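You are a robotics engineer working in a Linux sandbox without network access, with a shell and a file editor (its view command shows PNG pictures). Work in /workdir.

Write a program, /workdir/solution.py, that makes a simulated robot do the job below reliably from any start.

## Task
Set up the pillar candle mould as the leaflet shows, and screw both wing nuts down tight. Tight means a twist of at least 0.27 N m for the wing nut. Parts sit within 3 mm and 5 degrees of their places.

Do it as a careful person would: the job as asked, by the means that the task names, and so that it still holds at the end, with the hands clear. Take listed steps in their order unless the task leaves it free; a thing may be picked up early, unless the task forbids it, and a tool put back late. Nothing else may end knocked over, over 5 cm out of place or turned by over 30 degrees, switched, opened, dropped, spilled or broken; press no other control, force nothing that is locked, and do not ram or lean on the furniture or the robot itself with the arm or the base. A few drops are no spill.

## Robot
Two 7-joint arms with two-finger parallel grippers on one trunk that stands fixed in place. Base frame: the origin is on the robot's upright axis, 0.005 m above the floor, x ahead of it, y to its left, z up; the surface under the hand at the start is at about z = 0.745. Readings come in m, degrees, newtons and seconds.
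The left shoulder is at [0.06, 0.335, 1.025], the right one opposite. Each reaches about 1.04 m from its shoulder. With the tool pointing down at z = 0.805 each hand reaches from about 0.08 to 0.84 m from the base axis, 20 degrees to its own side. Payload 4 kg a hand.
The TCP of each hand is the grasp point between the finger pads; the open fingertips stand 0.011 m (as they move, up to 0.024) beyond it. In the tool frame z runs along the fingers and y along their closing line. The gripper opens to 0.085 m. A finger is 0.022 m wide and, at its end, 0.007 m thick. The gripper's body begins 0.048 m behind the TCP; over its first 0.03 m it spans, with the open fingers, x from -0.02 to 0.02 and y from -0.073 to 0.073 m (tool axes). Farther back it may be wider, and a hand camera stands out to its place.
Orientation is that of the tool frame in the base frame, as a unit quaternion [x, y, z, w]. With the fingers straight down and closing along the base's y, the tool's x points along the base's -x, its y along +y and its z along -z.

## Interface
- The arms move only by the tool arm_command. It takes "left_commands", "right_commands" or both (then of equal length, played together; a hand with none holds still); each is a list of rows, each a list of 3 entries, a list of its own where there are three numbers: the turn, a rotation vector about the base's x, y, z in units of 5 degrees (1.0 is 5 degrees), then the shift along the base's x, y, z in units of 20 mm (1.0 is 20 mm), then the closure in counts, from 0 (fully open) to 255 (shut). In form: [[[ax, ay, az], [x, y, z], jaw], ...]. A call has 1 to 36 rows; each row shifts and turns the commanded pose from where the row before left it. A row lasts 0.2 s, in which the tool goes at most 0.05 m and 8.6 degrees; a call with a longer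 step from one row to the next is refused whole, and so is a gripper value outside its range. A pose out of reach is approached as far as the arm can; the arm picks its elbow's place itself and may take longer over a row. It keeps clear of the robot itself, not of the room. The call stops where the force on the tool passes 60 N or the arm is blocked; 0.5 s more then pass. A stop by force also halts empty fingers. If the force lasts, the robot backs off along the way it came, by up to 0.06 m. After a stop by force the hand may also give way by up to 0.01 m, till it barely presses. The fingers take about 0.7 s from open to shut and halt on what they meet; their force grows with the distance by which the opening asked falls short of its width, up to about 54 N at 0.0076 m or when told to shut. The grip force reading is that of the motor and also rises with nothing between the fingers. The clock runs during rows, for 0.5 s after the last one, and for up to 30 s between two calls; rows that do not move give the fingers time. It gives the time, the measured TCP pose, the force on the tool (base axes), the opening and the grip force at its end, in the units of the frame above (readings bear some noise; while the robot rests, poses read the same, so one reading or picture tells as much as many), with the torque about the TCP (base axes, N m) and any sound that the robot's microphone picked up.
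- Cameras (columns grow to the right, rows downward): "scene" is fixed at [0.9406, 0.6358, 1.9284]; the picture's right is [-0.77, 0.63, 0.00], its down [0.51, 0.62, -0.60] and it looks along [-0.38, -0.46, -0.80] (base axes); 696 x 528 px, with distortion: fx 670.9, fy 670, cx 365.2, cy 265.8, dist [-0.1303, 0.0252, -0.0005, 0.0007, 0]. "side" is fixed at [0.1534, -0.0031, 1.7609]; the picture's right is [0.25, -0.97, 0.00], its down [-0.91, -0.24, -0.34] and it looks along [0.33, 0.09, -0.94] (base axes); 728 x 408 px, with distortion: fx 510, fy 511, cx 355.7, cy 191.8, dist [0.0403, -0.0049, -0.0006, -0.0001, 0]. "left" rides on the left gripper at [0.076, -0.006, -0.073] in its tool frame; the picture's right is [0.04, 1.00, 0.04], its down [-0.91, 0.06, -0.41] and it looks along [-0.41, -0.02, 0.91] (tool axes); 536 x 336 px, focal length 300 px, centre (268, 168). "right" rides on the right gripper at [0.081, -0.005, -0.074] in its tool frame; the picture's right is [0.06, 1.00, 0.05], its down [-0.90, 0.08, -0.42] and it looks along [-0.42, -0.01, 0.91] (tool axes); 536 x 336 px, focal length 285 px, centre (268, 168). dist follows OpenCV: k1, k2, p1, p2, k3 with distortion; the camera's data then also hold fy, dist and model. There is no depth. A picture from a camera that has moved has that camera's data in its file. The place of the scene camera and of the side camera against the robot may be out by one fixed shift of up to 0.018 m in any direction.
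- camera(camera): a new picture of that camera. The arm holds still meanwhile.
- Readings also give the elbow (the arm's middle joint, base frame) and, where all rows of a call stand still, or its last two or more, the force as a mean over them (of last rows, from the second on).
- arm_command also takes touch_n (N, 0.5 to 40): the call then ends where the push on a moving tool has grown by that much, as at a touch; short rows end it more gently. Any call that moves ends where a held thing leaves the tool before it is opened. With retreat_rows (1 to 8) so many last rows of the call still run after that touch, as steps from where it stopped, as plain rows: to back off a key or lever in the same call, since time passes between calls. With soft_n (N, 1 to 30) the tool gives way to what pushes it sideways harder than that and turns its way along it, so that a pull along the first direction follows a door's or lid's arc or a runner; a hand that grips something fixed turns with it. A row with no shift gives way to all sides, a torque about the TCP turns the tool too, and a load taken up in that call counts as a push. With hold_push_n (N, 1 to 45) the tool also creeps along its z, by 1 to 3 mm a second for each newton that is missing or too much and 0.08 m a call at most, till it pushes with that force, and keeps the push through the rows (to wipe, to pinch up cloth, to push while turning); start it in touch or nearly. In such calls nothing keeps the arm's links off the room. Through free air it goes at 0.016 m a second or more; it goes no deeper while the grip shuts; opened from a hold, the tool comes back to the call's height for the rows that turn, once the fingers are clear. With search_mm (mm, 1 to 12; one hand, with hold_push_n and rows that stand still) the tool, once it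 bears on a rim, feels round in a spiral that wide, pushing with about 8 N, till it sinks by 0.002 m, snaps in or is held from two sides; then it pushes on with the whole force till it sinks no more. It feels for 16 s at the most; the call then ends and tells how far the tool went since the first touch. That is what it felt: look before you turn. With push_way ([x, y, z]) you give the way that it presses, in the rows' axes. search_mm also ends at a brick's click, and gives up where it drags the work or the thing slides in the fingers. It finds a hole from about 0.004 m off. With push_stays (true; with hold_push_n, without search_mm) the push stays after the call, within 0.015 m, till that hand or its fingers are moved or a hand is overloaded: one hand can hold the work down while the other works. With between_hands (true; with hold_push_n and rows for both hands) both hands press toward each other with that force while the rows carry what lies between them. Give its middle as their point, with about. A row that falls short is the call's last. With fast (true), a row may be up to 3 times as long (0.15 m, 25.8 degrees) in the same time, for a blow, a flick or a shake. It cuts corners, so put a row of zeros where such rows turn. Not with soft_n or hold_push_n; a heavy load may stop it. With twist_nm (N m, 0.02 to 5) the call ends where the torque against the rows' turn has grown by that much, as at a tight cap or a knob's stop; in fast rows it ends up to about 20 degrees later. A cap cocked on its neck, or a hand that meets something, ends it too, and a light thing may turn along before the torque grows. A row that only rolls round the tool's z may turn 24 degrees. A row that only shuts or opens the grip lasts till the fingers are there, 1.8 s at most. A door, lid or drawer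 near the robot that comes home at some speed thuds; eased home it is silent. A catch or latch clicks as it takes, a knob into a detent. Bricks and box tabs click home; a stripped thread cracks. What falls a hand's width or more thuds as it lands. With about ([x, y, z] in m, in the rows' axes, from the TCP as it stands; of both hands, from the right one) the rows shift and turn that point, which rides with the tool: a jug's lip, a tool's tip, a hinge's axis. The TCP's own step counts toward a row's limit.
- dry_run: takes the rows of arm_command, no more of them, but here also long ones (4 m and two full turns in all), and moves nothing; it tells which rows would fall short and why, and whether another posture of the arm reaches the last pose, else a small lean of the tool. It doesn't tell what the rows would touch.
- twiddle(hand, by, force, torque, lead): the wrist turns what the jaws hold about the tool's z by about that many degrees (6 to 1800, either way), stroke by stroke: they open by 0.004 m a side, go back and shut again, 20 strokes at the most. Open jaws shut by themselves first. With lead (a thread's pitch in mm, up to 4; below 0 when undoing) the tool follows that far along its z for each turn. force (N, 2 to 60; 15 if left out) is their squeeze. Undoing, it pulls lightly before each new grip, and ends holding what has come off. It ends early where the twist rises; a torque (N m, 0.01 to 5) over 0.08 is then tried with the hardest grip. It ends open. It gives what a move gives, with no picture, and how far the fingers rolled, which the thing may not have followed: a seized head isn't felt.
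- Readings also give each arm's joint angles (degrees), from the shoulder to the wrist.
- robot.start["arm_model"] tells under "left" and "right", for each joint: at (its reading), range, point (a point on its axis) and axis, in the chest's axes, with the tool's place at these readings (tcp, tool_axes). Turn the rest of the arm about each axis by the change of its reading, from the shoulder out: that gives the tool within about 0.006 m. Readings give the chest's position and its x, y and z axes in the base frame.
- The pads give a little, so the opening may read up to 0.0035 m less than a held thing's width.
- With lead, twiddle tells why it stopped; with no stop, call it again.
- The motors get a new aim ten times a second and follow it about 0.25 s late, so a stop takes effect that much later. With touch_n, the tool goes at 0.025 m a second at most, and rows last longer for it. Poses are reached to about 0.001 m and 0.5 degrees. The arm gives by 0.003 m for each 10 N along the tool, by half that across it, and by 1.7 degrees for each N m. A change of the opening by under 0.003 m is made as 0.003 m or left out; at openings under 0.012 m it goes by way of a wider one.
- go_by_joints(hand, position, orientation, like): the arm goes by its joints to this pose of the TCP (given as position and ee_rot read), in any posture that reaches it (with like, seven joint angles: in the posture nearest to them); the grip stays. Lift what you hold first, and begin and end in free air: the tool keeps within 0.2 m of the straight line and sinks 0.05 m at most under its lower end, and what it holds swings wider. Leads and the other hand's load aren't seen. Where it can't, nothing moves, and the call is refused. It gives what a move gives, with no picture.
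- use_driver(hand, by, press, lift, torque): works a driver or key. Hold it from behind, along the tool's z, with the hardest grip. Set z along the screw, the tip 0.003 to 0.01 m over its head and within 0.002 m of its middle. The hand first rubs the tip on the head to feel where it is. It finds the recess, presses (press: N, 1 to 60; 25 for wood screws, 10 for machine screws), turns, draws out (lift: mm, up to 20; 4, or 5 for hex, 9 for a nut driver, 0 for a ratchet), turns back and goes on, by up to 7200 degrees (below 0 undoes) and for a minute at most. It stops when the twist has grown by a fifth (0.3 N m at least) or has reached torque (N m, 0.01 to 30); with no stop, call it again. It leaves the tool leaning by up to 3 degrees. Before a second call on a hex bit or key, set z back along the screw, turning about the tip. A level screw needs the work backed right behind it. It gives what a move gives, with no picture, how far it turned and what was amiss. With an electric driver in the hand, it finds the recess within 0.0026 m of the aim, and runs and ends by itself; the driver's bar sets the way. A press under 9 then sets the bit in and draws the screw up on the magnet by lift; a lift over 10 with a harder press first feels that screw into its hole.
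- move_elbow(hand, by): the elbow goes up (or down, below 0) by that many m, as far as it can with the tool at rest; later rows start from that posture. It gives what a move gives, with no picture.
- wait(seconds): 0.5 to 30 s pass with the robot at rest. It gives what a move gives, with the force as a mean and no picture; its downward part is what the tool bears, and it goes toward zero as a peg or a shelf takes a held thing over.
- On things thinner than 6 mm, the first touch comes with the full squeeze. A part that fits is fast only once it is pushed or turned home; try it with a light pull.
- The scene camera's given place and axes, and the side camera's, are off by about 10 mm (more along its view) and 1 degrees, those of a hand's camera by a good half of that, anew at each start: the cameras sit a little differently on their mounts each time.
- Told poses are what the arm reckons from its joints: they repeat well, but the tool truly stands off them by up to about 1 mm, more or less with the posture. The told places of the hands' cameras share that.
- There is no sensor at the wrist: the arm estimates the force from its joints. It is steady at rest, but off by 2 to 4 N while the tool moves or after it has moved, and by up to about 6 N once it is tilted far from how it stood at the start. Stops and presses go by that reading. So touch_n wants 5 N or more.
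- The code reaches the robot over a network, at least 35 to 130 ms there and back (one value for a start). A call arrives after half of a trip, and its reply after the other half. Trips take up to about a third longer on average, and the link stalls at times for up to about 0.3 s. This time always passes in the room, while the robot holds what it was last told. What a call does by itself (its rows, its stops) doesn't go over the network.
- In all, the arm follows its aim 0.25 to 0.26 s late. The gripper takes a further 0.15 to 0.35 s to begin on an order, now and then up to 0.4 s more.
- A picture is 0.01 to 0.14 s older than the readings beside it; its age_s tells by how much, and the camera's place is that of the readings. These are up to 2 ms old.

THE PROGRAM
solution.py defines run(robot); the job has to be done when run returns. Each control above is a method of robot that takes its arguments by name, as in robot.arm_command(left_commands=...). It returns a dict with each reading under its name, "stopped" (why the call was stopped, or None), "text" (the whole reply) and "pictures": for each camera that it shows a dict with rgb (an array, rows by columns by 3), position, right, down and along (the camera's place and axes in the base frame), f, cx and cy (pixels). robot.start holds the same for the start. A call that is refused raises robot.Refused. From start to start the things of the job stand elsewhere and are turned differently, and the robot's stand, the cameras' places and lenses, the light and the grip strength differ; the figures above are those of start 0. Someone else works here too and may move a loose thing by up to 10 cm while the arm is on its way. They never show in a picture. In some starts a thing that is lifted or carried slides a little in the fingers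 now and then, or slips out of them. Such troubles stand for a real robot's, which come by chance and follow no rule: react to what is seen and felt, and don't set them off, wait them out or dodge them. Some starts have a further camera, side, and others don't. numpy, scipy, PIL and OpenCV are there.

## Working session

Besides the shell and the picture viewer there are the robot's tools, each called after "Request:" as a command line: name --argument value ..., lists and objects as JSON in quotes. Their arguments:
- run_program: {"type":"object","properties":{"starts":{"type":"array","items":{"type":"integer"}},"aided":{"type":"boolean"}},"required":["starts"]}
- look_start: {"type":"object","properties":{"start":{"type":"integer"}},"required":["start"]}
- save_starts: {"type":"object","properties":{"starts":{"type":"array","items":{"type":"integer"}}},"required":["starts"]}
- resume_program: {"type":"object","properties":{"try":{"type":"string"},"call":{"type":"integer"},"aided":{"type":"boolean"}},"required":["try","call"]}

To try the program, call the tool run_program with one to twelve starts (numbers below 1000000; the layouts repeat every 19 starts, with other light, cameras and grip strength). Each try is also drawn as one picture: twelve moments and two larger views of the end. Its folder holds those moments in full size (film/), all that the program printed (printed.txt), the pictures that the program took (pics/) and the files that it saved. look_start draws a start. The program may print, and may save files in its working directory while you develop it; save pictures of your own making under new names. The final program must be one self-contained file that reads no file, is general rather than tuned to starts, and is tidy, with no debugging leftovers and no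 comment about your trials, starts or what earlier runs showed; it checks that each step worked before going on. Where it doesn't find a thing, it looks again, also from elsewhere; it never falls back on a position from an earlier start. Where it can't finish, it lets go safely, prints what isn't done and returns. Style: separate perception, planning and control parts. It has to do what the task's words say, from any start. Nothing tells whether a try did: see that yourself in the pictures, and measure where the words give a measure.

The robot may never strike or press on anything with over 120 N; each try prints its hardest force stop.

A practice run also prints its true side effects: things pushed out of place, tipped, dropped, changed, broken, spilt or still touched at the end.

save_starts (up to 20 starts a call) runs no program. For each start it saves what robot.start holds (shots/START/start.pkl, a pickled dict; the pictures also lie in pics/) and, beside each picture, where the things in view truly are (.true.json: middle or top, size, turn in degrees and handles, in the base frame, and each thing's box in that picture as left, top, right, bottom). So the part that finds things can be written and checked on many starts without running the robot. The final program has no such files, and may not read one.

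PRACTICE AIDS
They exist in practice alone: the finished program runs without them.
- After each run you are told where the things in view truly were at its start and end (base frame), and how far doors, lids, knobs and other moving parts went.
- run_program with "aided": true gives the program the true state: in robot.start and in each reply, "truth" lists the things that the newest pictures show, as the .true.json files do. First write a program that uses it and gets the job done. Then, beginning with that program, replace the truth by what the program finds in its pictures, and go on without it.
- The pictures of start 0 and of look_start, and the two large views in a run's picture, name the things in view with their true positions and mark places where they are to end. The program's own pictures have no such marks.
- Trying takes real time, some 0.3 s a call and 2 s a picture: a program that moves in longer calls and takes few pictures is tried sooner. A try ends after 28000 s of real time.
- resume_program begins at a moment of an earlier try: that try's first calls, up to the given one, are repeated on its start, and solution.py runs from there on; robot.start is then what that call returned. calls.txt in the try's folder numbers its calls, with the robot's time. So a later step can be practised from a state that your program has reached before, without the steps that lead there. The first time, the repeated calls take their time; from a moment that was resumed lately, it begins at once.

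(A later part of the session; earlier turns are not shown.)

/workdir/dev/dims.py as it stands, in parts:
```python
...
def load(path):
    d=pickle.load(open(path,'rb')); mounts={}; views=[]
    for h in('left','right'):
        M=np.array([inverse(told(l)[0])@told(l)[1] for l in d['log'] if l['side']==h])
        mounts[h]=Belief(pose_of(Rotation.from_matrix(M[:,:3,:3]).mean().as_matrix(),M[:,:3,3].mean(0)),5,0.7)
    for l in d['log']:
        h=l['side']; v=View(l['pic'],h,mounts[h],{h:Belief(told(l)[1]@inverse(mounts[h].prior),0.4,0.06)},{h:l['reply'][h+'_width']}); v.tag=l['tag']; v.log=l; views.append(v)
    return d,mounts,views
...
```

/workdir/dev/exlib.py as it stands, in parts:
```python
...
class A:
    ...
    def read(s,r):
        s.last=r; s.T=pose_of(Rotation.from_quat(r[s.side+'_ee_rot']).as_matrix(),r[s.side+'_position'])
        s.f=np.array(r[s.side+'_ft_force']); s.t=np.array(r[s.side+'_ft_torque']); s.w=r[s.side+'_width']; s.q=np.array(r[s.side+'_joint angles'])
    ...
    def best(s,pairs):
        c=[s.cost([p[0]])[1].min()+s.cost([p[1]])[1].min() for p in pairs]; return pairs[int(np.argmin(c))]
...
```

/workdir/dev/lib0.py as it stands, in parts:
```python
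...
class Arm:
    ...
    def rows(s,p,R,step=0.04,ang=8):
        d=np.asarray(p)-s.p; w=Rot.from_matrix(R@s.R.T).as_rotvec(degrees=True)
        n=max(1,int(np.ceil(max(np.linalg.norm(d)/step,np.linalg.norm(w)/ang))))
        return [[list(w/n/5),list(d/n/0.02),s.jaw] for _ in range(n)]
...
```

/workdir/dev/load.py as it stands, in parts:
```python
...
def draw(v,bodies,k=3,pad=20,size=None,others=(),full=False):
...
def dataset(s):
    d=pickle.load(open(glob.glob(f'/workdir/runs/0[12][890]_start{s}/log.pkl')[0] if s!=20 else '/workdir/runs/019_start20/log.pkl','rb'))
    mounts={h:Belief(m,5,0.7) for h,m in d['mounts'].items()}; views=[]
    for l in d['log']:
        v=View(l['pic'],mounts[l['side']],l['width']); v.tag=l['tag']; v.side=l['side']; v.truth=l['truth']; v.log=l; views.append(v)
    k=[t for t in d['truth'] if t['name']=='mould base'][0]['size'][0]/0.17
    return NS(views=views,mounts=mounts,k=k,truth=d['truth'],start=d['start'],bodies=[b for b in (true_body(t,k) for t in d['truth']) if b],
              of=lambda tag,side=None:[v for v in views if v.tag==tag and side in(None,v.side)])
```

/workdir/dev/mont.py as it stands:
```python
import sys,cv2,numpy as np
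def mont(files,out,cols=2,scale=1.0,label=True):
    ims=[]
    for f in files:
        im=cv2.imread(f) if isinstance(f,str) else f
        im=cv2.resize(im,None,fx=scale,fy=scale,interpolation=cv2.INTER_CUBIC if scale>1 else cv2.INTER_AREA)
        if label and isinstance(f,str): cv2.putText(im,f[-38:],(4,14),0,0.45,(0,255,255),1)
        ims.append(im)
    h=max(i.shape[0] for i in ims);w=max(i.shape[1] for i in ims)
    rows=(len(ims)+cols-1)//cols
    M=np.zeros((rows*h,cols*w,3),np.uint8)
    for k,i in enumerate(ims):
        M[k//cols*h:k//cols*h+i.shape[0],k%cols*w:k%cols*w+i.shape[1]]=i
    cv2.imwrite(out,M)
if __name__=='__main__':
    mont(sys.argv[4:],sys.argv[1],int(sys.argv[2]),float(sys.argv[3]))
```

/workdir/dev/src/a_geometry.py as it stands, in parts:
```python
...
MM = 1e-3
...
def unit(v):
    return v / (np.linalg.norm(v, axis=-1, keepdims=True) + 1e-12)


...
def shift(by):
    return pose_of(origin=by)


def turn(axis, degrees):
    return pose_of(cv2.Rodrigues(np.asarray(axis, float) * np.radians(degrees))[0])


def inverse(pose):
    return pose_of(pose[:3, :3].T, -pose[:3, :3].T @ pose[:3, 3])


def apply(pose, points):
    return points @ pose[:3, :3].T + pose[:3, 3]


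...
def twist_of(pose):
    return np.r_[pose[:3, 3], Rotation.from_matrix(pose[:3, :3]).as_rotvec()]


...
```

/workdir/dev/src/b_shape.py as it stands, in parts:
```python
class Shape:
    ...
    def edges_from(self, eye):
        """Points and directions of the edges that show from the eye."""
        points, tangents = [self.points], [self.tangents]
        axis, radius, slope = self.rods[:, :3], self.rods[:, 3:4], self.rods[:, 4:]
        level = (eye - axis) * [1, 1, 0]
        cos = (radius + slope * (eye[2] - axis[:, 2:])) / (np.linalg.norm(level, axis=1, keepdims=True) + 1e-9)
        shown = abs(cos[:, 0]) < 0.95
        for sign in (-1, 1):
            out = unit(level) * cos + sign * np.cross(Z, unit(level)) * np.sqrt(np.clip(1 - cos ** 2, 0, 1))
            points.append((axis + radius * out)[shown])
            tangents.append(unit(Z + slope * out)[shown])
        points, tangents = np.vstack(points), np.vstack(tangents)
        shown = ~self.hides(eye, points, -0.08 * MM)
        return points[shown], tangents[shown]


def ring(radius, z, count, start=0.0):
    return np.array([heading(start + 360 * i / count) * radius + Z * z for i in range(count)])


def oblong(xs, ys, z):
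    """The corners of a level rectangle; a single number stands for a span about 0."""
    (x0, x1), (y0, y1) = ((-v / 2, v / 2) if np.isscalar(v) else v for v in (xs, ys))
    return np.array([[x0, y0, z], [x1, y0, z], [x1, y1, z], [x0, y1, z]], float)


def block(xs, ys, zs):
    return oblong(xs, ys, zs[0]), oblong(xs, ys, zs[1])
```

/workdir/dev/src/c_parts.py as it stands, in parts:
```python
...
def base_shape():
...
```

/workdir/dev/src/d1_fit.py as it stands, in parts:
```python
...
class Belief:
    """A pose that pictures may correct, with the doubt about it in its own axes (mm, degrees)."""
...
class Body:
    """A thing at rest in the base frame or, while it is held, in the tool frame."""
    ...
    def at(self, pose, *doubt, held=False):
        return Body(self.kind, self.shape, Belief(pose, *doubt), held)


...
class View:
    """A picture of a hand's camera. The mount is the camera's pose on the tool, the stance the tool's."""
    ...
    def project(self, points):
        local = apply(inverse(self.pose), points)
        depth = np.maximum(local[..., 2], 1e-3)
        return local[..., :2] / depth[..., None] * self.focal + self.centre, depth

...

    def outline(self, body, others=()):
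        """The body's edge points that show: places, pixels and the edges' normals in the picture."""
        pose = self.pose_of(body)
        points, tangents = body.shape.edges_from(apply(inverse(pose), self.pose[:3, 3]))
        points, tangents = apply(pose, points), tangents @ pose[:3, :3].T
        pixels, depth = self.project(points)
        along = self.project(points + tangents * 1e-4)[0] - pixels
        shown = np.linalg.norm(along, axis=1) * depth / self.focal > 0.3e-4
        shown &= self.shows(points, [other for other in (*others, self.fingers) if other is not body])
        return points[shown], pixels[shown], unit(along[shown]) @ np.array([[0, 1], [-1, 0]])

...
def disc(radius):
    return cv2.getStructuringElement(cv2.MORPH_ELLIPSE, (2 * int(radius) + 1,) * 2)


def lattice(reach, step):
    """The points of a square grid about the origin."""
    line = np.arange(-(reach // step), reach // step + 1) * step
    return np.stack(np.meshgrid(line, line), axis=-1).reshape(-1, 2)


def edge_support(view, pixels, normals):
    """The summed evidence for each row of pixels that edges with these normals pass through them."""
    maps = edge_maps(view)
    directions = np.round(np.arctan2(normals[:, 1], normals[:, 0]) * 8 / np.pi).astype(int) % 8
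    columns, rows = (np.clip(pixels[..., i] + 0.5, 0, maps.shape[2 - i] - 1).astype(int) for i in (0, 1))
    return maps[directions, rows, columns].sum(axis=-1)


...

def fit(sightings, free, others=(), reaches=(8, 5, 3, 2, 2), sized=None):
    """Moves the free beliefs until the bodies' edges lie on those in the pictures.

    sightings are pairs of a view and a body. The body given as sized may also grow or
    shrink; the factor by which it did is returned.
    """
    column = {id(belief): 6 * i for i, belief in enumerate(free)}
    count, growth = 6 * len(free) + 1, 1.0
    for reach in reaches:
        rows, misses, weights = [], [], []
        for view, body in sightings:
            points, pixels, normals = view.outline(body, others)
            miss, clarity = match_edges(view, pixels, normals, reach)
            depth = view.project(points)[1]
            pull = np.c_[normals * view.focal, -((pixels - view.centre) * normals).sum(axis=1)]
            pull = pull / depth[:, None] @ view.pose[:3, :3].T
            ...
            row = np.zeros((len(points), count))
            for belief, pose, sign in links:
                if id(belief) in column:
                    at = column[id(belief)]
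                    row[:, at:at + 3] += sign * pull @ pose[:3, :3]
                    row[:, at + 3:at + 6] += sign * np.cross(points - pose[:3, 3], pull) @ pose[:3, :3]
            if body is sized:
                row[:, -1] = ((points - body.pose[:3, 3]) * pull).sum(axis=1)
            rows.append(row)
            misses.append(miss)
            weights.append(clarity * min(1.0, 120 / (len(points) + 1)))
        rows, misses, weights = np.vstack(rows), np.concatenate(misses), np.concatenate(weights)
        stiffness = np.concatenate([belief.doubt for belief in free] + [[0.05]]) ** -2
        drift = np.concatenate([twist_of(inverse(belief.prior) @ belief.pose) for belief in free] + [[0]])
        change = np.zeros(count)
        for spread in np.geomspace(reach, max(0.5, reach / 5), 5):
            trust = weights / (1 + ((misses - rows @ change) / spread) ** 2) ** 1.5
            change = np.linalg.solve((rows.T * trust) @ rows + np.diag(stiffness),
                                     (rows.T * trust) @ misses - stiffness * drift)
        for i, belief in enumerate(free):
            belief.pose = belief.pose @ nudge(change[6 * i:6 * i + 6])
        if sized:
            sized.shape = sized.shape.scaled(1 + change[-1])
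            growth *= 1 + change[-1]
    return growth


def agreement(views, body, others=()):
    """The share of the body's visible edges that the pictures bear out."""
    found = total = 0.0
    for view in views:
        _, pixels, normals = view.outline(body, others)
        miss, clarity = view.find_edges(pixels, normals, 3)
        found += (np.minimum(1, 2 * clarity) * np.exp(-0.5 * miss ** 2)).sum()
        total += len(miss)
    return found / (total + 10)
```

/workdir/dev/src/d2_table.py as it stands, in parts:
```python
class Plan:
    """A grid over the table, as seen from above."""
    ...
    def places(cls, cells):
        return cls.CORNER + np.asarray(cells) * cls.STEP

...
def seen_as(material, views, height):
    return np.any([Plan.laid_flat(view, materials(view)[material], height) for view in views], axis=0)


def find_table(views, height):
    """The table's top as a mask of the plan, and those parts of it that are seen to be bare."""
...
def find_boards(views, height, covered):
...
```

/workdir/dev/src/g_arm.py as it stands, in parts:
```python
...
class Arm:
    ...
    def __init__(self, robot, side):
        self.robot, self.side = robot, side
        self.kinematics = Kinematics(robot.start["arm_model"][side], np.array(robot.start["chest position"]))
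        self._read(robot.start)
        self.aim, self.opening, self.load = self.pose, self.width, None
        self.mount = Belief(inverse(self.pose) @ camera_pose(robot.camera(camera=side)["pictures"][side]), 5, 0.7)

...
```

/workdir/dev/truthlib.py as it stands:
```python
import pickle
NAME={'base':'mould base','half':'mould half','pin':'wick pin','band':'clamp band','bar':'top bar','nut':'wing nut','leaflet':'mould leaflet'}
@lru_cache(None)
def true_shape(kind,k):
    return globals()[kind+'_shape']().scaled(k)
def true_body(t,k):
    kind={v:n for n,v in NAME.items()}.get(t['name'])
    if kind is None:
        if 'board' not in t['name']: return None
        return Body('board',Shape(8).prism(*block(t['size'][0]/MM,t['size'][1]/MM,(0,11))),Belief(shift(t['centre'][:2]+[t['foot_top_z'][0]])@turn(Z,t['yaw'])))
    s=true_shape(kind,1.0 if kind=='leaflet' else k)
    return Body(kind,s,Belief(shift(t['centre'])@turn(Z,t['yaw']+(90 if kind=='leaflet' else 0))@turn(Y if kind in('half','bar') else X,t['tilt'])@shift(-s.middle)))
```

View /workdir/view/a.png

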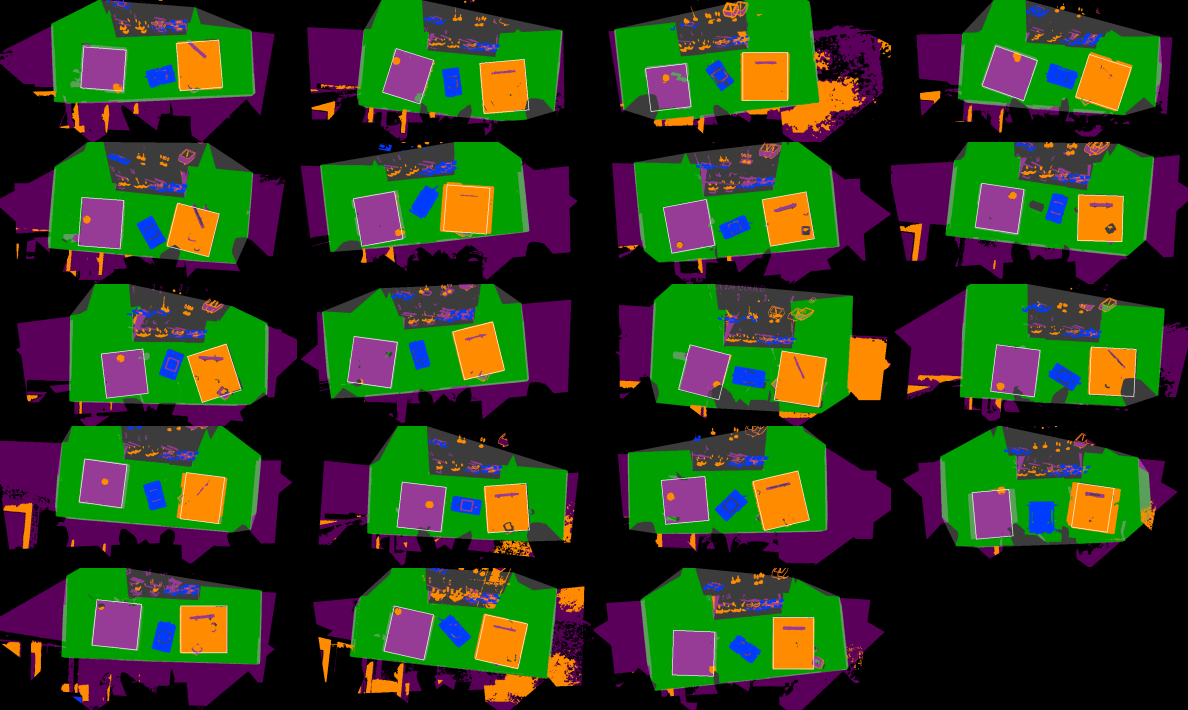

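```bash
cd /workdir && cat > dev/src/d3_find.py <<'EOF'
LEVEL = (0.03, 0.03, 30)


def scan(views, model, poses, reach, step, others=()):
    """Slides the model over the level about each pose; gives the best support and place for each."""
    offsets, results = lattice(reach, step) @ np.eye(2, 3), []
    for pose in poses:
        support, count = np.zeros(len(offsets)), 8
        for view in views:
            points, _, normals = view.outline(model.at(pose), others, sparse=True)
            support += edge_support(view, view.project(points + offsets[:, None])[0], normals)
            count += len(points)
        results.append((support.max() / count, shift(offsets[support.argmax()]) @ pose))
    return sorted(results, key=lambda result: -result[0])


def find_base(views, height):
    """The mould's base, roughly, as the blue patch that its edges fit best."""
    model, found = Body("base", base_shape(), None), []
    for view in views:
        blue = cv2.morphologyEx(seen_as("blue", [view], height).astype(np.uint8), cv2.MORPH_CLOSE, disc(8))
        _, _, sizes, middles = cv2.connectedComponentsWithStats(cv2.morphologyEx(blue, cv2.MORPH_OPEN, disc(15)))
        for middle in middles[1:][sizes[1:, cv2.CC_STAT_AREA] * Plan.STEP ** 2 > 0.008]:
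            place = np.r_[Plan.places(middle[::-1]), height]
            poses = [shift(place + (place - view.pose[:3, 3]) * farther) @ turn(Z, yaw)
                     for farther in (0, 0.06) for yaw in range(0, 180, 4)]
            base = model.at(scan([view], model, poses, 0.036, 0.003)[0][1], 50, LEVEL)
            fit([(view, base)], [base.belief], reaches=(5, 3, 2))
            found.append((agreement([view], base), base))
    merit, base = max(found, key=lambda pair: pair[0], default=(0, None))
    return base if merit > 0.45 else None


def calibrate(views, base):
    """Fits the cameras' mounts and the base's pose and size to all views; gives the factor of the size."""
    views = [view for view in views if len(view.outline(base)[0]) > 100]
    mounts = list({id(view.mount): view.mount for view in views}.values())
    sightings = [(view, body) for view in views for body in (base, view.fingers)]
    growth = fit(sightings, mounts + [base.belief], reaches=(40, 20, 10, 6), sized=base)
    return growth * fit(sightings, mounts + [base.belief] + [view.stance for view in views],
                        reaches=(4, 3, 2, 2), sized=base)


EOF
python3 - <<'EOF'
p='/workdir/dev/src/d1_fit.py'; s=open(p).read()
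s=s.replace('def outline(self, body, others=()):','def outline(self, body, others=(), sparse=False):')
s=s.replace('''        points, tangents = body.shape.edges_from(apply(inverse(pose), self.pose[:3, 3]))
''','''        eye = apply(inverse(pose), self.pose[:3, 3])
        points, tangents = body.shape.sketch_from(eye) if sparse else body.shape.edges_from(eye)
''')
open(p,'w').write(s)
p='/workdir/dev/src/b_shape.py'; s=open(p).read()
s=s.replace('''        return points[shown], tangents[shown]

''','''        return points[shown], tangents[shown]

    def sketch_from(self, eye):
        """A few of the edge points that show from about this side."""
        return sketch(self, tuple(np.round(unit(eye - self.middle) * 7)))


@lru_cache(maxsize=4000)
def sketch(shape, side):
    points, tangents = shape.edges_from(shape.middle + unit(np.array(side)) * (0.2 + 2 * shape.radius))
    few = np.unique(np.linspace(0, len(points) - 1, 80).astype(int))
    return points[few], tangents[few]

''')
open(p,'w').write(s)
EOF
cat > /tmp/t.py <<'EOF'
exec(open('/workdir/dev/load.py').read())
for s in map(int,sys.argv[1:]):
    D=dataset(s); V=D.of('survey'); tb=[b for b in D.bodies if b.kind=='base'][0]; t0=time.time()
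    b=find_base(V,0.745); t1=time.time()
    def err(): 
        e=(b.pose[:3,3]-tb.pose[:3,3])/MM; a=(np.degrees(np.arctan2(b.pose[1,0],b.pose[0,0])-np.arctan2(tb.pose[1,0],tb.pose[0,0]))+90)%180-90
        return np.r_[e,a].round(1)
    e0=err(); k=calibrate(V,b); e1=err(); k1=k
    for v in D.of('base','left')[:3]+D.of('base','right')[:3]:
        V.append(v); k*=calibrate(V,b)
    mt=lambda m:(twist_of(inverse(m.prior)@m.pose)*[1e3,1e3,1e3,57.3,57.3,57.3]).round(1)
    print(s,e0.round(),e1,round(k1/D.k,3),'->',err(),round(k/D.k,3),'ag %.2f pads %.2f'%(min(agreement([v],b) for v in V[4:]),min(agreement([v],v.fingers) for v in V)),mt(D.mounts['left']),mt(D.mounts['right']),'%.0f %.0f'%(t1-t0,time.time()-t1),flush=True)
EOF
cat > dev/par.sh <<'EOF'
#!/bin/bash
# usage: par.sh script [starts...]
export OMP_NUM_THREADS=1 OPENBLAS_NUM_THREADS=1
f=$1; shift; S=(${@:-$(seq 19 37)}); n=$(( (${#S[@]}+1)/2 ))
python3 $f ${S[@]:0:$n} > /tmp/p1.txt 2>&1 & python3 $f ${S[@]:$n} > /tmp/p2.txt 2>&1; wait; cat /tmp/p1.txt /tmp/p2.txt | sed -E 's/ +/ /g; s/\[ /[/g; s/ \]/]/g'
EOF
chmod +x dev/par.sh; dev/par.sh /tmp/t.py
```

```text
19 [10. 6. -22. 0.] [0.3 0.1 -0.3 0.7] 1.002 -> [-0.2 0.2 -2.7 0.7] 1.007 ag 0.59 pads 0.36 [-6.4 4. 2.4 0.3 -0.8 0.2] [-0.8 3.5 0.4 -0.4 -0.8 -0.8] 1 3
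20 [-3. 10. -21. -0.] [1.7 0.7 0.7 -0.2] 0.996 -> [0.2 0.3 -1.5 -0.3] 1.002 ag 0.63 pads 0.44 [-0.6 -7.5 3.3 -0.3 -0.1 -0.1] [4.2 -3.2 -3.2 0.1 -0.3 0.1] 1 3
21 [6. -11. -22. -0.] [-0.3 -0.4 1.2 0.4] 0.988 -> [-0.2 -0.1 -0.6 0.4] 0.994 ag 0.73 pads 0.61 [-3.1 2.1 -4.4 -0.3 -0. -0.6] [-0.7 -1. 3.2 -0.1 0.6 0.5] 1 2
22 [14. -22. -35. 0.] [-0.4 -1.8 1.3 0.1] 0.993 -> [0.1 -0.4 0.3 0.2] 0.997 ag 0.76 pads 0.67 [2.8 5.6 -4. -0.5 -0.6 0.5] [-4.1 -5.7 -0.7 0.2 0.1 0.5] 1 3
23 [-4. -10. 13. 0.] [0. 1.1 -0.6 0.2] 0.996 -> [0.3 0.4 -0.3 0.2] 0.998 ag 0.82 pads 0.70 [-0.9 -0.1 4.4 0.4 -0.1 -0.] [-3.2 -3.4 5.4 -0.2 -0.1 0.3] 1 3
24 [20. -19. -26. -0.] [0.6 4.4 1.3 -0.2] 0.995 -> [0.5 0.3 -1.4 -0.2] 1.006 ag 0.69 pads 0.46 [-1.5 2. 1. -0.9 -0.6 0.1] [3.2 1.4 -7.2 -0.2 0.9 -0.6] 1 3
25 [-0. -23. -38. -0.] [0.3 0.9 -0.8 0.1] 1.0 -> [0.2 -0.1 -0.8 0.2] 0.997 ag 0.76 pads 0.70 [1.3 1.8 -3.7 0.2 -0.6 -0.3] [-1.6 -2. -8.1 0. -0.4 -0.3] 1 3
26 [3. -25. -19. 0.] [1.2 -0.9 0.9 0.2] 0.992 -> [0.5 -0.1 0.8 0.2] 0.993 ag 0.80 pads 0.66 [-0.9 3.3 12.2 0.6 0.1 -0.1] [1.7 -1.3 -7.5 -0.1 -0.4 -0.1] 1 3
27 [1. -4. -12. -0.] [0.8 -1.5 1.3 0.1] 1.002 -> [0.6 -1.1 -0.1 0.1] 1.002 ag 0.82 pads 0.71 [0.4 1. -6.5 0. -0.3 0.4] [-8.1 1.1 -1.2 0.3 0.1 -0.4] 1 3
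28 [14. 7. -36. 1.] [0.5 -1.1 1.1 0.1] 1.002 -> [0.4 -0.7 0.2 0.2] 0.999 ag 0.80 pads 0.62 [1.3 2.2 -0.1 -0.4 0.4 0.1] [-0.3 -0. 0.7 -0.1 0.4 -0.4] 1 3
29 [7. 2. 6. 0.] [1.7 0.6 0.6 0.2] 1.001 -> [1.6 0.2 -2.8 0.4] 1.011 ag 0.58 pads 0.38 [0.8 1.8 -0.2 0.2 -0.3 0.5] [6.3 3.9 -1.2 0. 0. -0.1] 1 3
30 [1. -7. -6. 0.] [-1.5 -0.2 2.5 -0.4] 0.99 -> [-0.1 -0.2 -1.8 -0.1] 1.004 ag 0.62 pads 0.34 [3.3 0.8 8. -0.4 -0.4 0.2] [3.3 -1.9 2. -0.5 -0.4 -0.2] 1 2
31 [17. -30. -34. -0.] [-1. 1.3 -1.7 0.1] 0.992 -> [-0.9 1.1 0.1 -0.] 0.998 ag 0.81 pads 0.72 [-2.5 9.9 -0.5 -0.2 -0.3 0.] [2.1 -0.2 -8.9 -0.8 0. 0.3] 1 3
32 [2. 7. -32. -0.] [1.2 0.5 -0.8 -0.2] 1.002 -> [0.7 -0. -0. -0.2] 0.995 ag 0.69 pads 0.65 [1.1 -2.8 -9.2 -0.3 -0.1 0.5] [-1. -4.5 -6.4 -0.5 -0.2 -0.1] 1 3
33 [-1. -1. 6. 0.] [-0.1 -0.1 -1. 0.3] 0.999 -> [-0.4 0.2 -1.1 0.3] 0.999 ag 0.80 pads 0.69 [-0.8 3.9 0.3 -0.1 0.5 -0.1] [2.8 4.3 -2.5 0.4 -0.2 0.2] 1 3
34 [7. 10. 12. -0.] [0.3 0.3 4.2 0.4] 0.997 -> [0.6 -0.7 -2.6 0.7] 1.008 ag 0.61 pads 0.35 [-2.1 -3.2 10.8 -0.7 -1.7 0.3] [6.4 3.3 0.5 0.2 0.8 -0.9] 1 3
35 [3. 4. 2. -0.] [-1.1 1.2 -4.1 0.] 1.0 -> [0.5 0.1 -0.5 -0.1] 0.998 ag 0.86 pads 0.71 [2.7 -3.1 -2.7 -0.4 0.1 -0.2] [-3.1 -0.3 -5.4 0.2 -0.1 0.6] 1 3
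36 [-4. -6. -1. 1.] [-0.2 -0.7 3.9 0.3] 0.989 -> [-0.5 -0.7 -1. 0.3] 0.998 ag 0.43 pads 0.44 [-0.9 -0.6 -3. 0.3 -0.4 0.1] [0.7 -1.2 -0.8 -0.8 0.7 0.5] 1 3
37 [-6. -22. -21. 0.] [3.2 0.7 1.1 0.3] 0.995 -> [0.6 1. -1. 0.2] 1.001 ag 0.59 pads 0.37 [-2.3 -5.4 14.4 0.2 0.2 -0.3] [0.8 -1.1 -0.9 0.3 0.5 0.7] 1 3
```

```bash
cd /workdir && cat > /tmp/t2.py <<'EOF'
exec(open('/workdir/dev/load.py').read())
for s in (19,20,22,24,29,30,34,36,37):
    D=dataset(s)
    for v in D.views[:2]: print(s,v.side,v.rgb.shape,{k:x for k,x in v.log['pic'].items() if k not in('rgb','position','right','down','along')})
EOF
python3 /tmp/t2.py
```

```text
19 right (336, 536, 3) {'f': 316.2, 'cx': 268.0, 'cy': 168.0, 'age_s': 0.036}
19 left (336, 536, 3) {'f': 335.9, 'cx': 268.0, 'cy': 168.0, 'age_s': 0.031}
20 right (336, 536, 3) {'f': 327.9, 'cx': 268.0, 'cy': 168.0, 'age_s': 0.027}
20 left (336, 536, 3) {'f': 309.8, 'cx': 268.0, 'cy': 168.0, 'age_s': 0.051}
22 right (336, 536, 3) {'f': 328.2, 'cx': 268.0, 'cy': 168.0, 'age_s': 0.044}
22 left (336, 536, 3) {'f': 317.4, 'cx': 268.0, 'cy': 168.0, 'age_s': 0.054}
24 right (336, 536, 3) {'f': 340.9, 'cx': 268.0, 'cy': 168.0, 'age_s': 0.121}
24 left (336, 536, 3) {'f': 305.3, 'cx': 268.0, 'cy': 168.0, 'age_s': 0.12}
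29 right (336, 536, 3) {'f': 297.1, 'cx': 268.0, 'cy': 168.0, 'age_s': 0.077}
29 left (336, 536, 3) {'f': 299.5, 'cx': 268.0, 'cy': 168.0, 'age_s': 0.087}
30 right (336, 536, 3) {'f': 281.5, 'cx': 268.0, 'cy': 168.0, 'age_s': 0.055}
30 left (336, 536, 3) {'f': 340.0, 'cx': 268.0, 'cy': 168.0, 'age_s': 0.023}
34 right (336, 536, 3) {'f': 338.2, 'cx': 268.0, 'cy': 168.0, 'age_s': 0.033}
34 left (336, 536, 3) {'f': 326.0, 'cx': 268.0, 'cy': 168.0, 'age_s': 0.026}
36 right (336, 536, 3) {'f': 303.5, 'cx': 268.0, 'cy': 168.0, 'age_s': 0.112}
36 left (336, 536, 3) {'f': 289.5, 'cx': 268.0, 'cy': 168.0, 'age_s': 0.112}
37 right (336, 536, 3) {'f': 313.6, 'cx': 268.0, 'cy': 168.0, 'age_s': 0.052}
37 left (336, 536, 3) {'f': 289.1, 'cx': 268.0, 'cy': 168.0, 'age_s': 0.028}
```

```bash
cd /workdir && cat > /tmp/t2.py <<'EOF'
exec(open('/workdir/dev/load.py').read())
def project(self,points):
    local=apply(inverse(self.pose),points); depth=np.maximum(local[...,2],1e-3); x=local[...,:2]/depth[...,None]; L=self.mount.lens
    r2=np.minimum((x**2).sum(-1,keepdims=True),1.5)
    return x*(1+L[0]+L[1]*r2)*[1,1+L[4]]*self.focal+self.centre+L[2:4]*self.focal,depth
View.project=project
src=open('/workdir/dev/src/d1_fit.py').read(); src=src[src.index('def fit('):src.index('def agreement')]
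src=src.replace('def fit(','def fit2(mounts,').replace('6 * len(free) + 1,','6 * len(free) + 11,').replace("            rows.append(row)","""            x=(pixels-view.centre); r2=(x**2).sum(1)/view.focal**2; at=6*len(free)+5*mounts.index(view.mount)
            row[:,at:at+5]=np.c_[(x*normals).sum(1),(x*normals).sum(1)*r2,normals*view.focal,x[:,1]*normals[:,1]]
            rows.append(row)""").replace("+ [[0.05]])","+ [[0.05]*11])").replace("+ [[0]])","+ [[0]*11])").replace("        if sized:","        for i,m in enumerate(mounts): m.lens=m.lens+change[6*len(free)+5*i:][:5]\n        if sized:")
exec(src)
for s in map(int,sys.argv[1:]):
    D=dataset(s); M=list(D.mounts.values())
    for m in M: m.lens=np.zeros(5)
    V=D.of('survey'); tb=[b for b in D.bodies if b.kind=='base'][0]
    b=find_base(V,0.745); k=calibrate(V,b); V+=D.of('base'); k*=calibrate(V,b)
    k*=fit2(M,[(v,x) for v in V for x in(b,v.fingers)],M+[b.belief]+[v.stance for v in V],reaches=(6,5,4,3,3,2,2),sized=b)
    print(s,(b.pose[:3,3]-tb.pose[:3,3])/MM,round(k/D.k,3),'ag %.2f pads %.2f'%(min(agreement([v],b) for v in V[4:]),min(agreement([v],v.fingers) for v in V)),[(m.lens*100).round(1).tolist() for m in M],flush=True)
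EOF
dev/par.sh /tmp/t2.py
```

```text
19 [-0.72 0.32 -2.17] 1.002 ag 0.74 pads 0.35 [[0.5, -0.3, 0.3, -0.6, -0.2], [2.1, -0.8, 1.6, 1.7, 0.5]]
20 [-0.17 -0.07 -1.41] 1.001 ag 0.68 pads 0.47 [[0.6, 0.4, -1.0, 0.1, 1.2], [0.3, -1.2, 0.5, -0.5, -0.2]]
21 [-0.06 -0.11 -0.92] 0.997 ag 0.74 pads 0.60 [[0.4, -0.7, 0.0, -0.2, -0.5], [-0.4, -0.8, -0.7, -0.7, 0.1]]
22 [-0. -0.47 0.08] 0.997 ag 0.76 pads 0.66 [[0.9, -0.2, -0.0, -0.9, 0.1], [0.2, -0.1, -0.4, -0.6, 0.1]]
23 [0.4 0.4 -0.51] 1.0 ag 0.83 pads 0.70 [[0.5, -0.7, -0.2, -0.6, -0.3], [0.3, -0.9, -0.1, -0.9, -0.1]]
24 [0.07 -0.11 -0.27] 0.996 ag 0.76 pads 0.44 [[1.3, -0.5, 2.1, 0.6, 1.4], [-3.8, 2.7, -1.2, -1.0, -0.4]]
25 [0.2 -0.06 -1.33] 0.999 ag 0.77 pads 0.71 [[0.6, 0.1, 0.7, -0.4, -0.5], [0.3, -0.8, 0.4, -0.8, -0.2]]
26 [0.73 -0.37 0.35] 0.996 ag 0.74 pads 0.66 [[0.5, -0.9, -0.4, 0.0, -0.7], [0.0, -0.5, 0.5, -0.9, 0.0]]
27 [0.74 -1.11 -0.25] 1.002 ag 0.83 pads 0.65 [[0.5, -0.3, 0.2, -1.0, 0.0], [0.3, -0.5, -0.4, -0.5, 0.1]]
28 [0.36 -0.68 -0.18] 1.003 ag 0.75 pads 0.62 [[0.1, 0.3, 0.3, -1.0, 0.1], [-0.2, 1.1, -0.1, -0.7, 0.4]]
29 [0.72 0.17 -1.2] 1.004 ag 0.64 pads 0.36 [[2.2, -2.5, -1.5, 0.6, 0.6], [0.1, -0.4, -0.0, -0.3, -0.2]]
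30 [-0.24 -0.15 -1.74] 1.005 ag 0.70 pads 0.37 [[0.8, 1.5, 2.8, 0.1, 0.9], [0.0, -0.9, 0.7, -1.0, 0.0]]
31 [-0.94 1.25 0.32] 0.997 ag 0.80 pads 0.72 [[0.4, -0.6, -0.2, -1.0, 0.3], [0.2, -0.6, 0.1, -0.3, -0.1]]
32 [0.48 0.04 -0.3] 0.998 ag 0.71 pads 0.65 [[0.5, -0.2, -0.0, -1.3, -0.0], [0.2, -0.6, 0.2, -1.1, -0.1]]
33 [-0.25 0.08 -1.34] 1.002 ag 0.80 pads 0.69 [[0.3, -0.6, -0.0, -0.9, -0.5], [-0.1, -0.8, 0.6, -0.1, -0.5]]
34 [0.43 -0.2 -1.22] 1.003 ag 0.65 pads 0.37 [[1.9, 0.5, 2.7, 0.0, 0.9], [0.3, -0.9, 0.0, -0.9, -0.1]]
35 [0.43 -0.03 -0.39] 0.998 ag 0.82 pads 0.70 [[0.6, -0.4, 0.1, -0.9, -0.2], [0.1, -1.0, -0.2, -1.0, 0.1]]
36 [-0.57 -0.17 -1.01] 0.996 ag 0.65 pads 0.43 [[0.4, -0.3, 0.1, -0.3, -0.1], [1.6, -1.4, -1.4, 0.8, 1.2]]
37 [0.42 1.05 -0.62] 1.0 ag 0.67 pads 0.41 [[-0.1, -0.7, -0.4, -0.5, -0.3], [1.4, 0.3, -2.1, 1.1, 0.8]]
```

```bash
cd /workdir && cat > /tmp/t2.py <<'EOF'
exec(open('/workdir/dev/load.py').read())
ims=[]
for s in (19,34,37):
    D=dataset(s); M=list(D.mounts.values())
    V=D.of('survey'); tb=[b for b in D.bodies if b.kind=='base'][0]
    b=find_base(V,0.745); k=calibrate(V,b); V+=D.of('base'); k*=calibrate(V,b)
    k*=fit([(v,b) for v in V],M+[b.belief]+[v.stance for v in V],reaches=(8,6,4,3,2,2),sized=b)
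    mt=lambda m:(twist_of(inverse(m.prior)@m.pose)*[1e3,1e3,1e3,57.3,57.3,57.3]).round(1)
    print(s,(b.pose[:3,3]-tb.pose[:3,3])/MM,k/D.k,[(v.side[0],round(agreement([v],b),2).item(),round(agreement([v],v.fingers),2).item()) for v in V],[mt(m) for m in M],V[0].log['width'],V[1].log['width'])
    for v in (V[4],V[8]): ims.append(draw(v,[b,v.fingers],k=1.5,full=True))
mont(ims,'/workdir/view/a.png',2)
EOF
python3 /tmp/t2.py
```

```text
19 [-0.9   0.38 -1.7 ] 1.002272523947164 [('r', 0.8, 0.32), ('l', 0.78, 0.48), ('r', 0.63, 0.28), ('l', 0.66, 0.59), ('l', 0.81, 0.46), ('l', 0.81, 0.47), ('l', 0.78, 0.52), ('l', 0.82, 0.64), ('r', 0.82, 0.28), ('r', 0.85, 0.28), ('r', 0.87, 0.36), ('r', 0.87, 0.33)] [array([-6.8,  4.2,  2.4,  0.2, -0.7,  0.2]), array([-3.9,  5.4,  6.3, -0.2, -0.3, -0.5])] 0.0853 0.0853
34 [ 0.44 -0.12 -0.58] 1.0000644598619604 [('r', 0.81, 0.49), ('l', 0.79, 0.3), ('r', 0.67, 0.65), ('l', 0.73, 0.38), ('l', 0.86, 0.32), ('l', 0.84, 0.35), ('l', 0.78, 0.36), ('l', 0.84, 0.36), ('r', 0.83, 0.6), ('r', 0.81, 0.44), ('r', 0.79, 0.55), ('r', 0.83, 0.49)] [array([-5.6, -0.1, 15.2, -0.3, -1.1,  0.6]), array([ 7. ,  3.3,  0.6,  0.2,  0.6, -0.8])] 0.0853 0.0853
37 [ 0.35  0.91 -0.  ] 0.9953265677645081 [('r', 0.81, 0.51), ('l', 0.86, 0.53), ('r', 0.75, 0.68), ('l', 0.72, 0.58), ('l', 0.83, 0.56), ('l', 0.84, 0.52), ('l', 0.86, 0.62), ('l', 0.81, 0.58), ('r', 0.84, 0.53), ('r', 0.78, 0.58), ('r', 0.77, 0.53), ('r', 0.76, 0.35)] [array([-2.7, -5.2, 14.4,  0.2,  0.3, -0.1]), array([ 3.6,  0.8,  4.6,  0.7, -0.1,  0.2])] 0.0852 0.0852
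```

View /workdir/view/a.png

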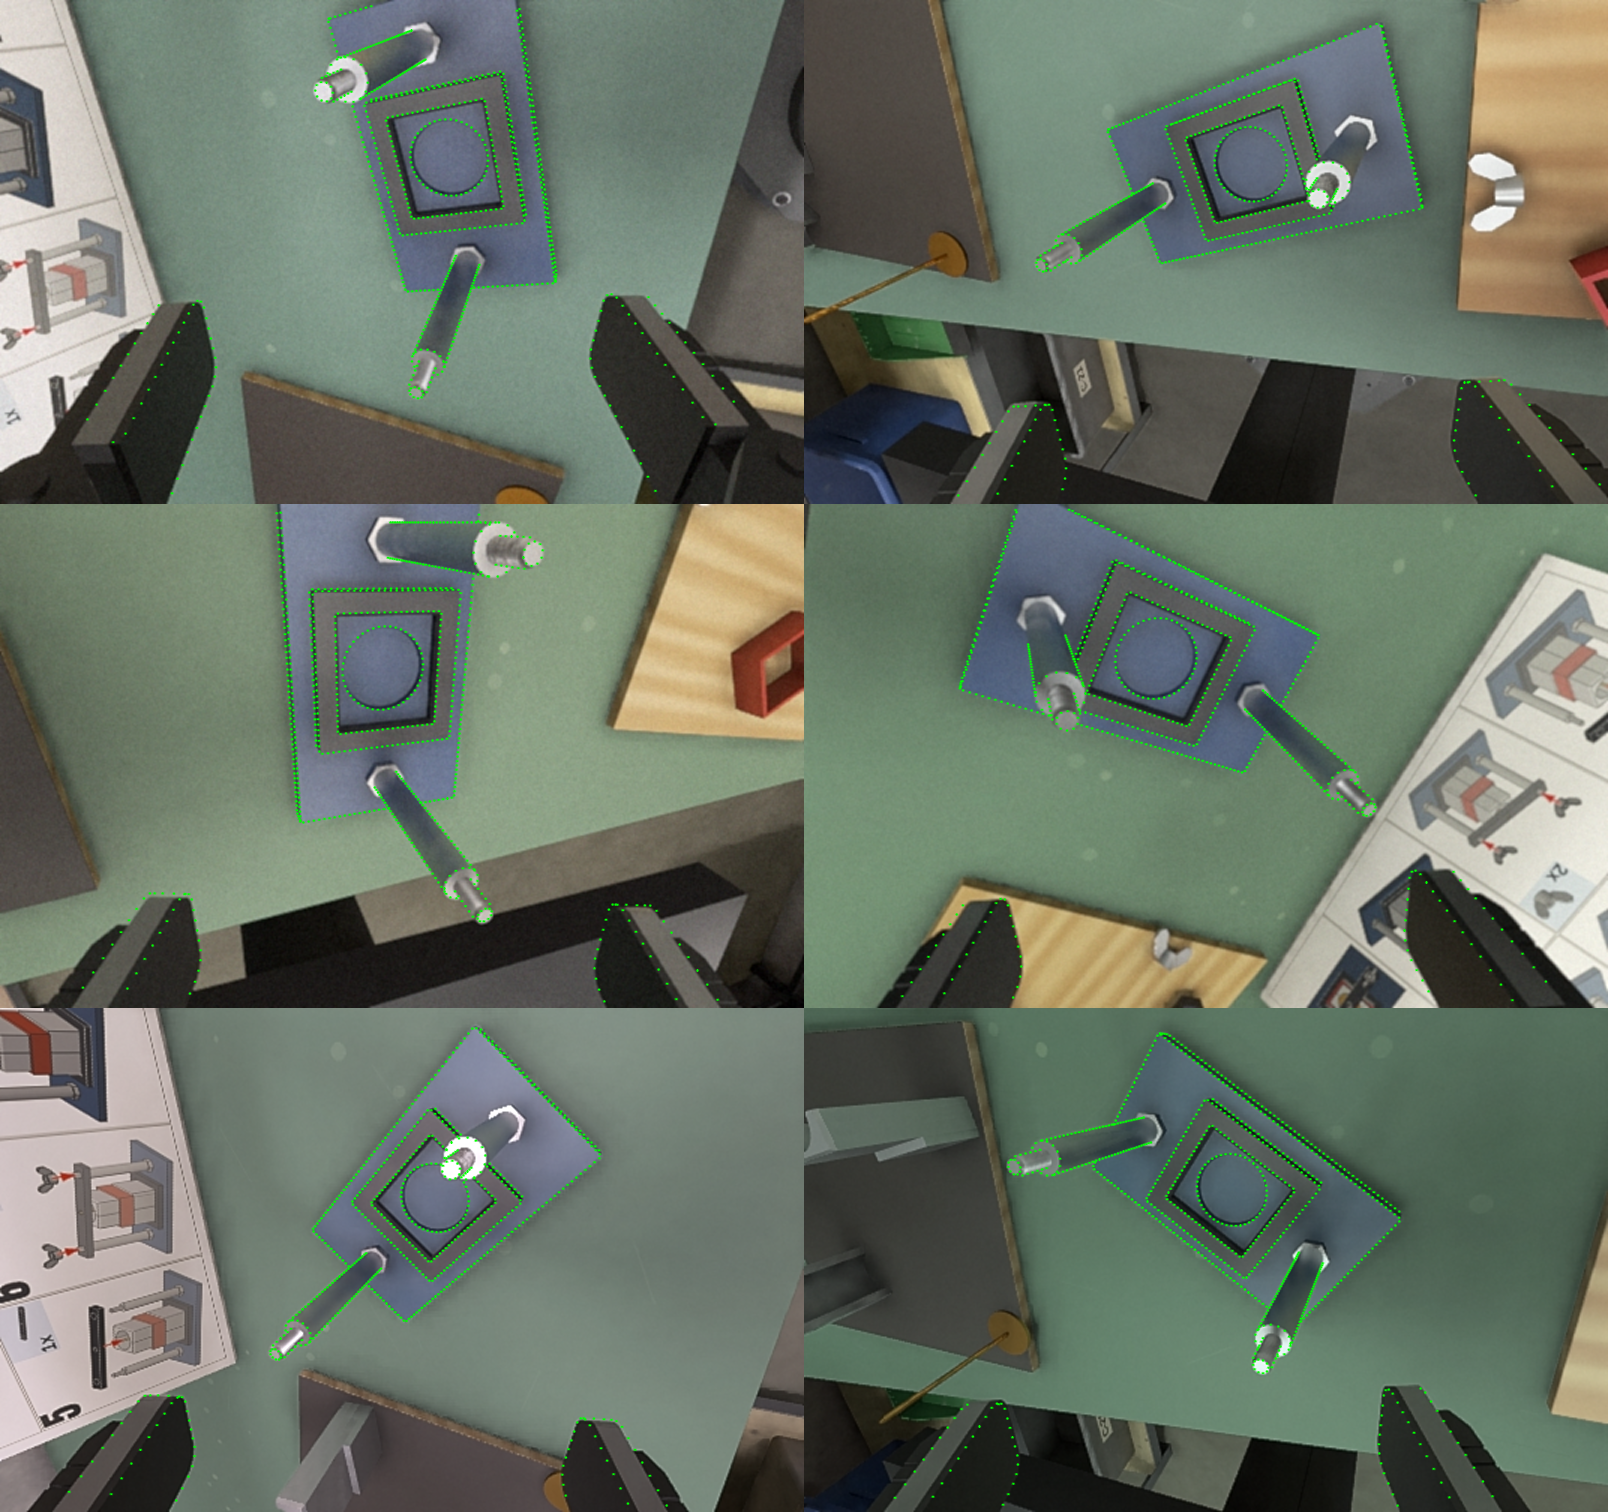

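```bash
cd /workdir && sed -i 's/Belief(m,5,0.7)/Belief(m,(5,5,9),0.7)/' dev/load.py && sed -i 's/\["pictures"\]\[side\]), 5, 0.7)/["pictures"][side]),\n                            (5, 5, 9), 0.7)/' dev/src/g_arm.py && python3 - <<'EOF'
p='/workdir/dev/src/d3_find.py'; s=open(p).read()
a=s.index('def calibrate')
s=s[:a]+'''def calibrate(views, base, pads=False):
    """Fits the cameras' mounts and the base's pose and size to all views; gives the factor of the size."""
    views = [view for view in views if len(view.outline(base)[0]) > 100]
    free = [base.belief, *{view.mount: None for view in views}]
    sightings = [(view, base) for view in views]
    growth = fit(sightings, free, reaches=(40, 20, 10, 6, 4), sized=base)
    sightings += [(view, view.fingers) for view in views if pads]
    return growth * fit(sightings, free + [view.stance for view in views], reaches=(7, 5, 3, 2, 2), sized=base)


'''
open(p,'w').write(s)
EOF
cat > /tmp/t.py <<'EOF'
exec(open('/workdir/dev/load.py').read())
out=[]
for s in map(int,sys.argv[1:]):
    D=dataset(s); V=D.of('survey'); tb=[b for b in D.bodies if b.kind=='base'][0]; M=list(D.mounts.values())
    b=find_base(V,0.745); k=calibrate(V,b)
    for v in D.of('base','left')[:3]+D.of('base','right')[:3]:
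        V.append(v); k*=calibrate(V,b)
    tip=lambda:[apply(inverse(m.pose),Z*0.02) for m in M]
    e1=(b.pose[:3,3]-tb.pose[:3,3])/MM; k1=k/D.k; t1=tip()
    k*=calibrate(V,b,True); e2=(b.pose[:3,3]-tb.pose[:3,3])/MM; k2=k/D.k; t2=tip(); ag=min(agreement([v],v.fingers) for v in V)
    V=D.of('survey')+D.of('base')
    k*=calibrate(V,b); e3=(b.pose[:3,3]-tb.pose[:3,3])/MM; k3=k/D.k; t3=tip()
    k*=calibrate(V,b,True); e4=(b.pose[:3,3]-tb.pose[:3,3])/MM; k4=k/D.k; t4=tip()
    d=lambda a,b:np.concatenate([m.pose[:3,:3]@(x-y)/MM for m,x,y in zip(M,a,b)])
    out.append(np.r_[e1,100*k1-100,e2,100*k2-100,e3,100*k3-100,e4,100*k4-100,d(t1,t4),d(t2,t4),d(t3,t4),ag])
    pickle.dump(dict(mounts={h:m.pose for h,m in D.mounts.items()},base=b.pose,k=k,out=out[-1]),open(f'/workdir/dev/cal/{s}.pkl','wb'))
EOF
mkdir -p dev/cal; dev/par.sh /tmp/t.py; cat > /tmp/t3.py <<'EOF'
import pickle,numpy as np
np.set_printoptions(precision=2,suppress=True,linewidth=200)
O=np.array([pickle.load(open(f'/workdir/dev/cal/{s}.pkl','rb'))['out'] for s in range(19,38)])
for n,a,b in(('3 views',0,4),('3+pads',4,8),('4 views',8,12),('4+pads',12,16),('tip 3',16,22),('tip 3p',22,28),('tip 4',28,34)): print(n,'mean',O[:,a:b].mean(0),'sd',O[:,a:b].std(0),'max',abs(O[:,a:b]).max(0))
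print(O[:,-1])
EOF
python3 /tmp/t3.py
```

```text
3 views mean [ 0.03  0.01 -0.19 -0.39] sd [0.62 0.46 0.58 0.31] max [1.27 1.02 1.11 1.01]
3+pads mean [ 0.07  0.04 -0.38 -0.24] sd [0.5  0.49 0.56 0.26] max [0.91 1.13 1.52 0.66]
4 views mean [ 0.05 -0.   -0.3  -0.38] sd [0.6  0.51 0.63 0.3 ] max [1.19 1.16 1.66 0.97]
4+pads mean [ 0.06  0.03 -0.4  -0.23] sd [0.5  0.5  0.54 0.26] max [0.94 1.22 1.75 0.62]
tip 3 mean [ 0.17 -0.01 -0.15  0.21 -0.1  -0.31] sd [0.5  0.4  0.59 0.43 0.48 0.6 ] max [1.66 0.75 1.3  1.1  1.06 1.39]
tip 3p mean [ 0. -0.  0. -0. -0.  0.] sd [0.01 0.01 0.01 0.01 0.01 0.01] max [0.02 0.02 0.04 0.03 0.02 0.03]
tip 4 mean [ 0.1   0.03 -0.24  0.19 -0.1  -0.4 ] sd [0.51 0.32 0.57 0.34 0.41 0.56] max [1.57 0.78 1.43 0.99 1.08 1.49]
[0.65 0.64 0.61 0.67 0.69 0.74 0.7  0.66 0.71 0.62 0.66 0.66 0.72 0.65 0.69 0.54 0.71 0.61 0.67]
```

```bash
cd /workdir && cat >> dev/load.py <<'EOF'
def calibrated(s):
    D=dataset(s); c=pickle.load(open(f'/workdir/dev/cal/{s}.pkl','rb'))
    for h,m in D.mounts.items(): m.pose=c['mounts'][h]
    D.scale=c['k']; D.base=Body('base',true_shape('base',c['k']),Belief(c['base'])); D.z=c['base'][2,3]
    D.true=lambda kind:[b for b in D.bodies if b.kind==kind]
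    return D
EOF
cat > /tmp/t2.py <<'EOF'
exec(open('/workdir/dev/load.py').read())
ims=[]
for s in (27,29):
    D=calibrated(s); V=D.of('survey'); top,bare=find_table(V,D.z); B=find_boards(V,D.z,top&~bare)
    ims.append(draw(V[3],D.true('leaflet')+B,k=1.5,full=True))
for s in (29,35):
    D=calibrated(s); V=D.of('survey'); top,bare=find_table(V,D.z); B=find_boards(V,D.z,top&~bare)
    ims.append(draw(D.of('bar')[0],B,k=1.5,full=True))
mont(ims,'/workdir/view/a.png',2)
for s in range(19,38):
    D=calibrated(s); V=D.of('survey'); top,bare=find_table(V,D.z); B=find_boards(V,D.z,top&~bare); o=[]
    for t in D.true('board'):
        c=lambda b:apply(b.pose,b.shape.corners[0][:4])[:,:2]
        o.append(round(min(cKDTree(c(b)).query(c(t))[0].max() for b in B)/MM))
    print(s,o,end='; ')
EOF
python3 /tmp/t2.py
```

```text
19 [4, 6]; 20 [1, 5]; 21 [3, 4]; 22 [4, 6]; 23 [16, 4]; 24 [2, 4]; 25 [1, 3]; 26 [2, 6]; 27 [3, 5]; 28 [5, 5]; 29 [10, 23]; 30 [3, 5]; 31 [4, 6]; 32 [2, 5]; 33 [1, 6]; 34 [2, 4]; 35 [10, 2]; 36 [5, 6]; 37 [4, 4]; 
```

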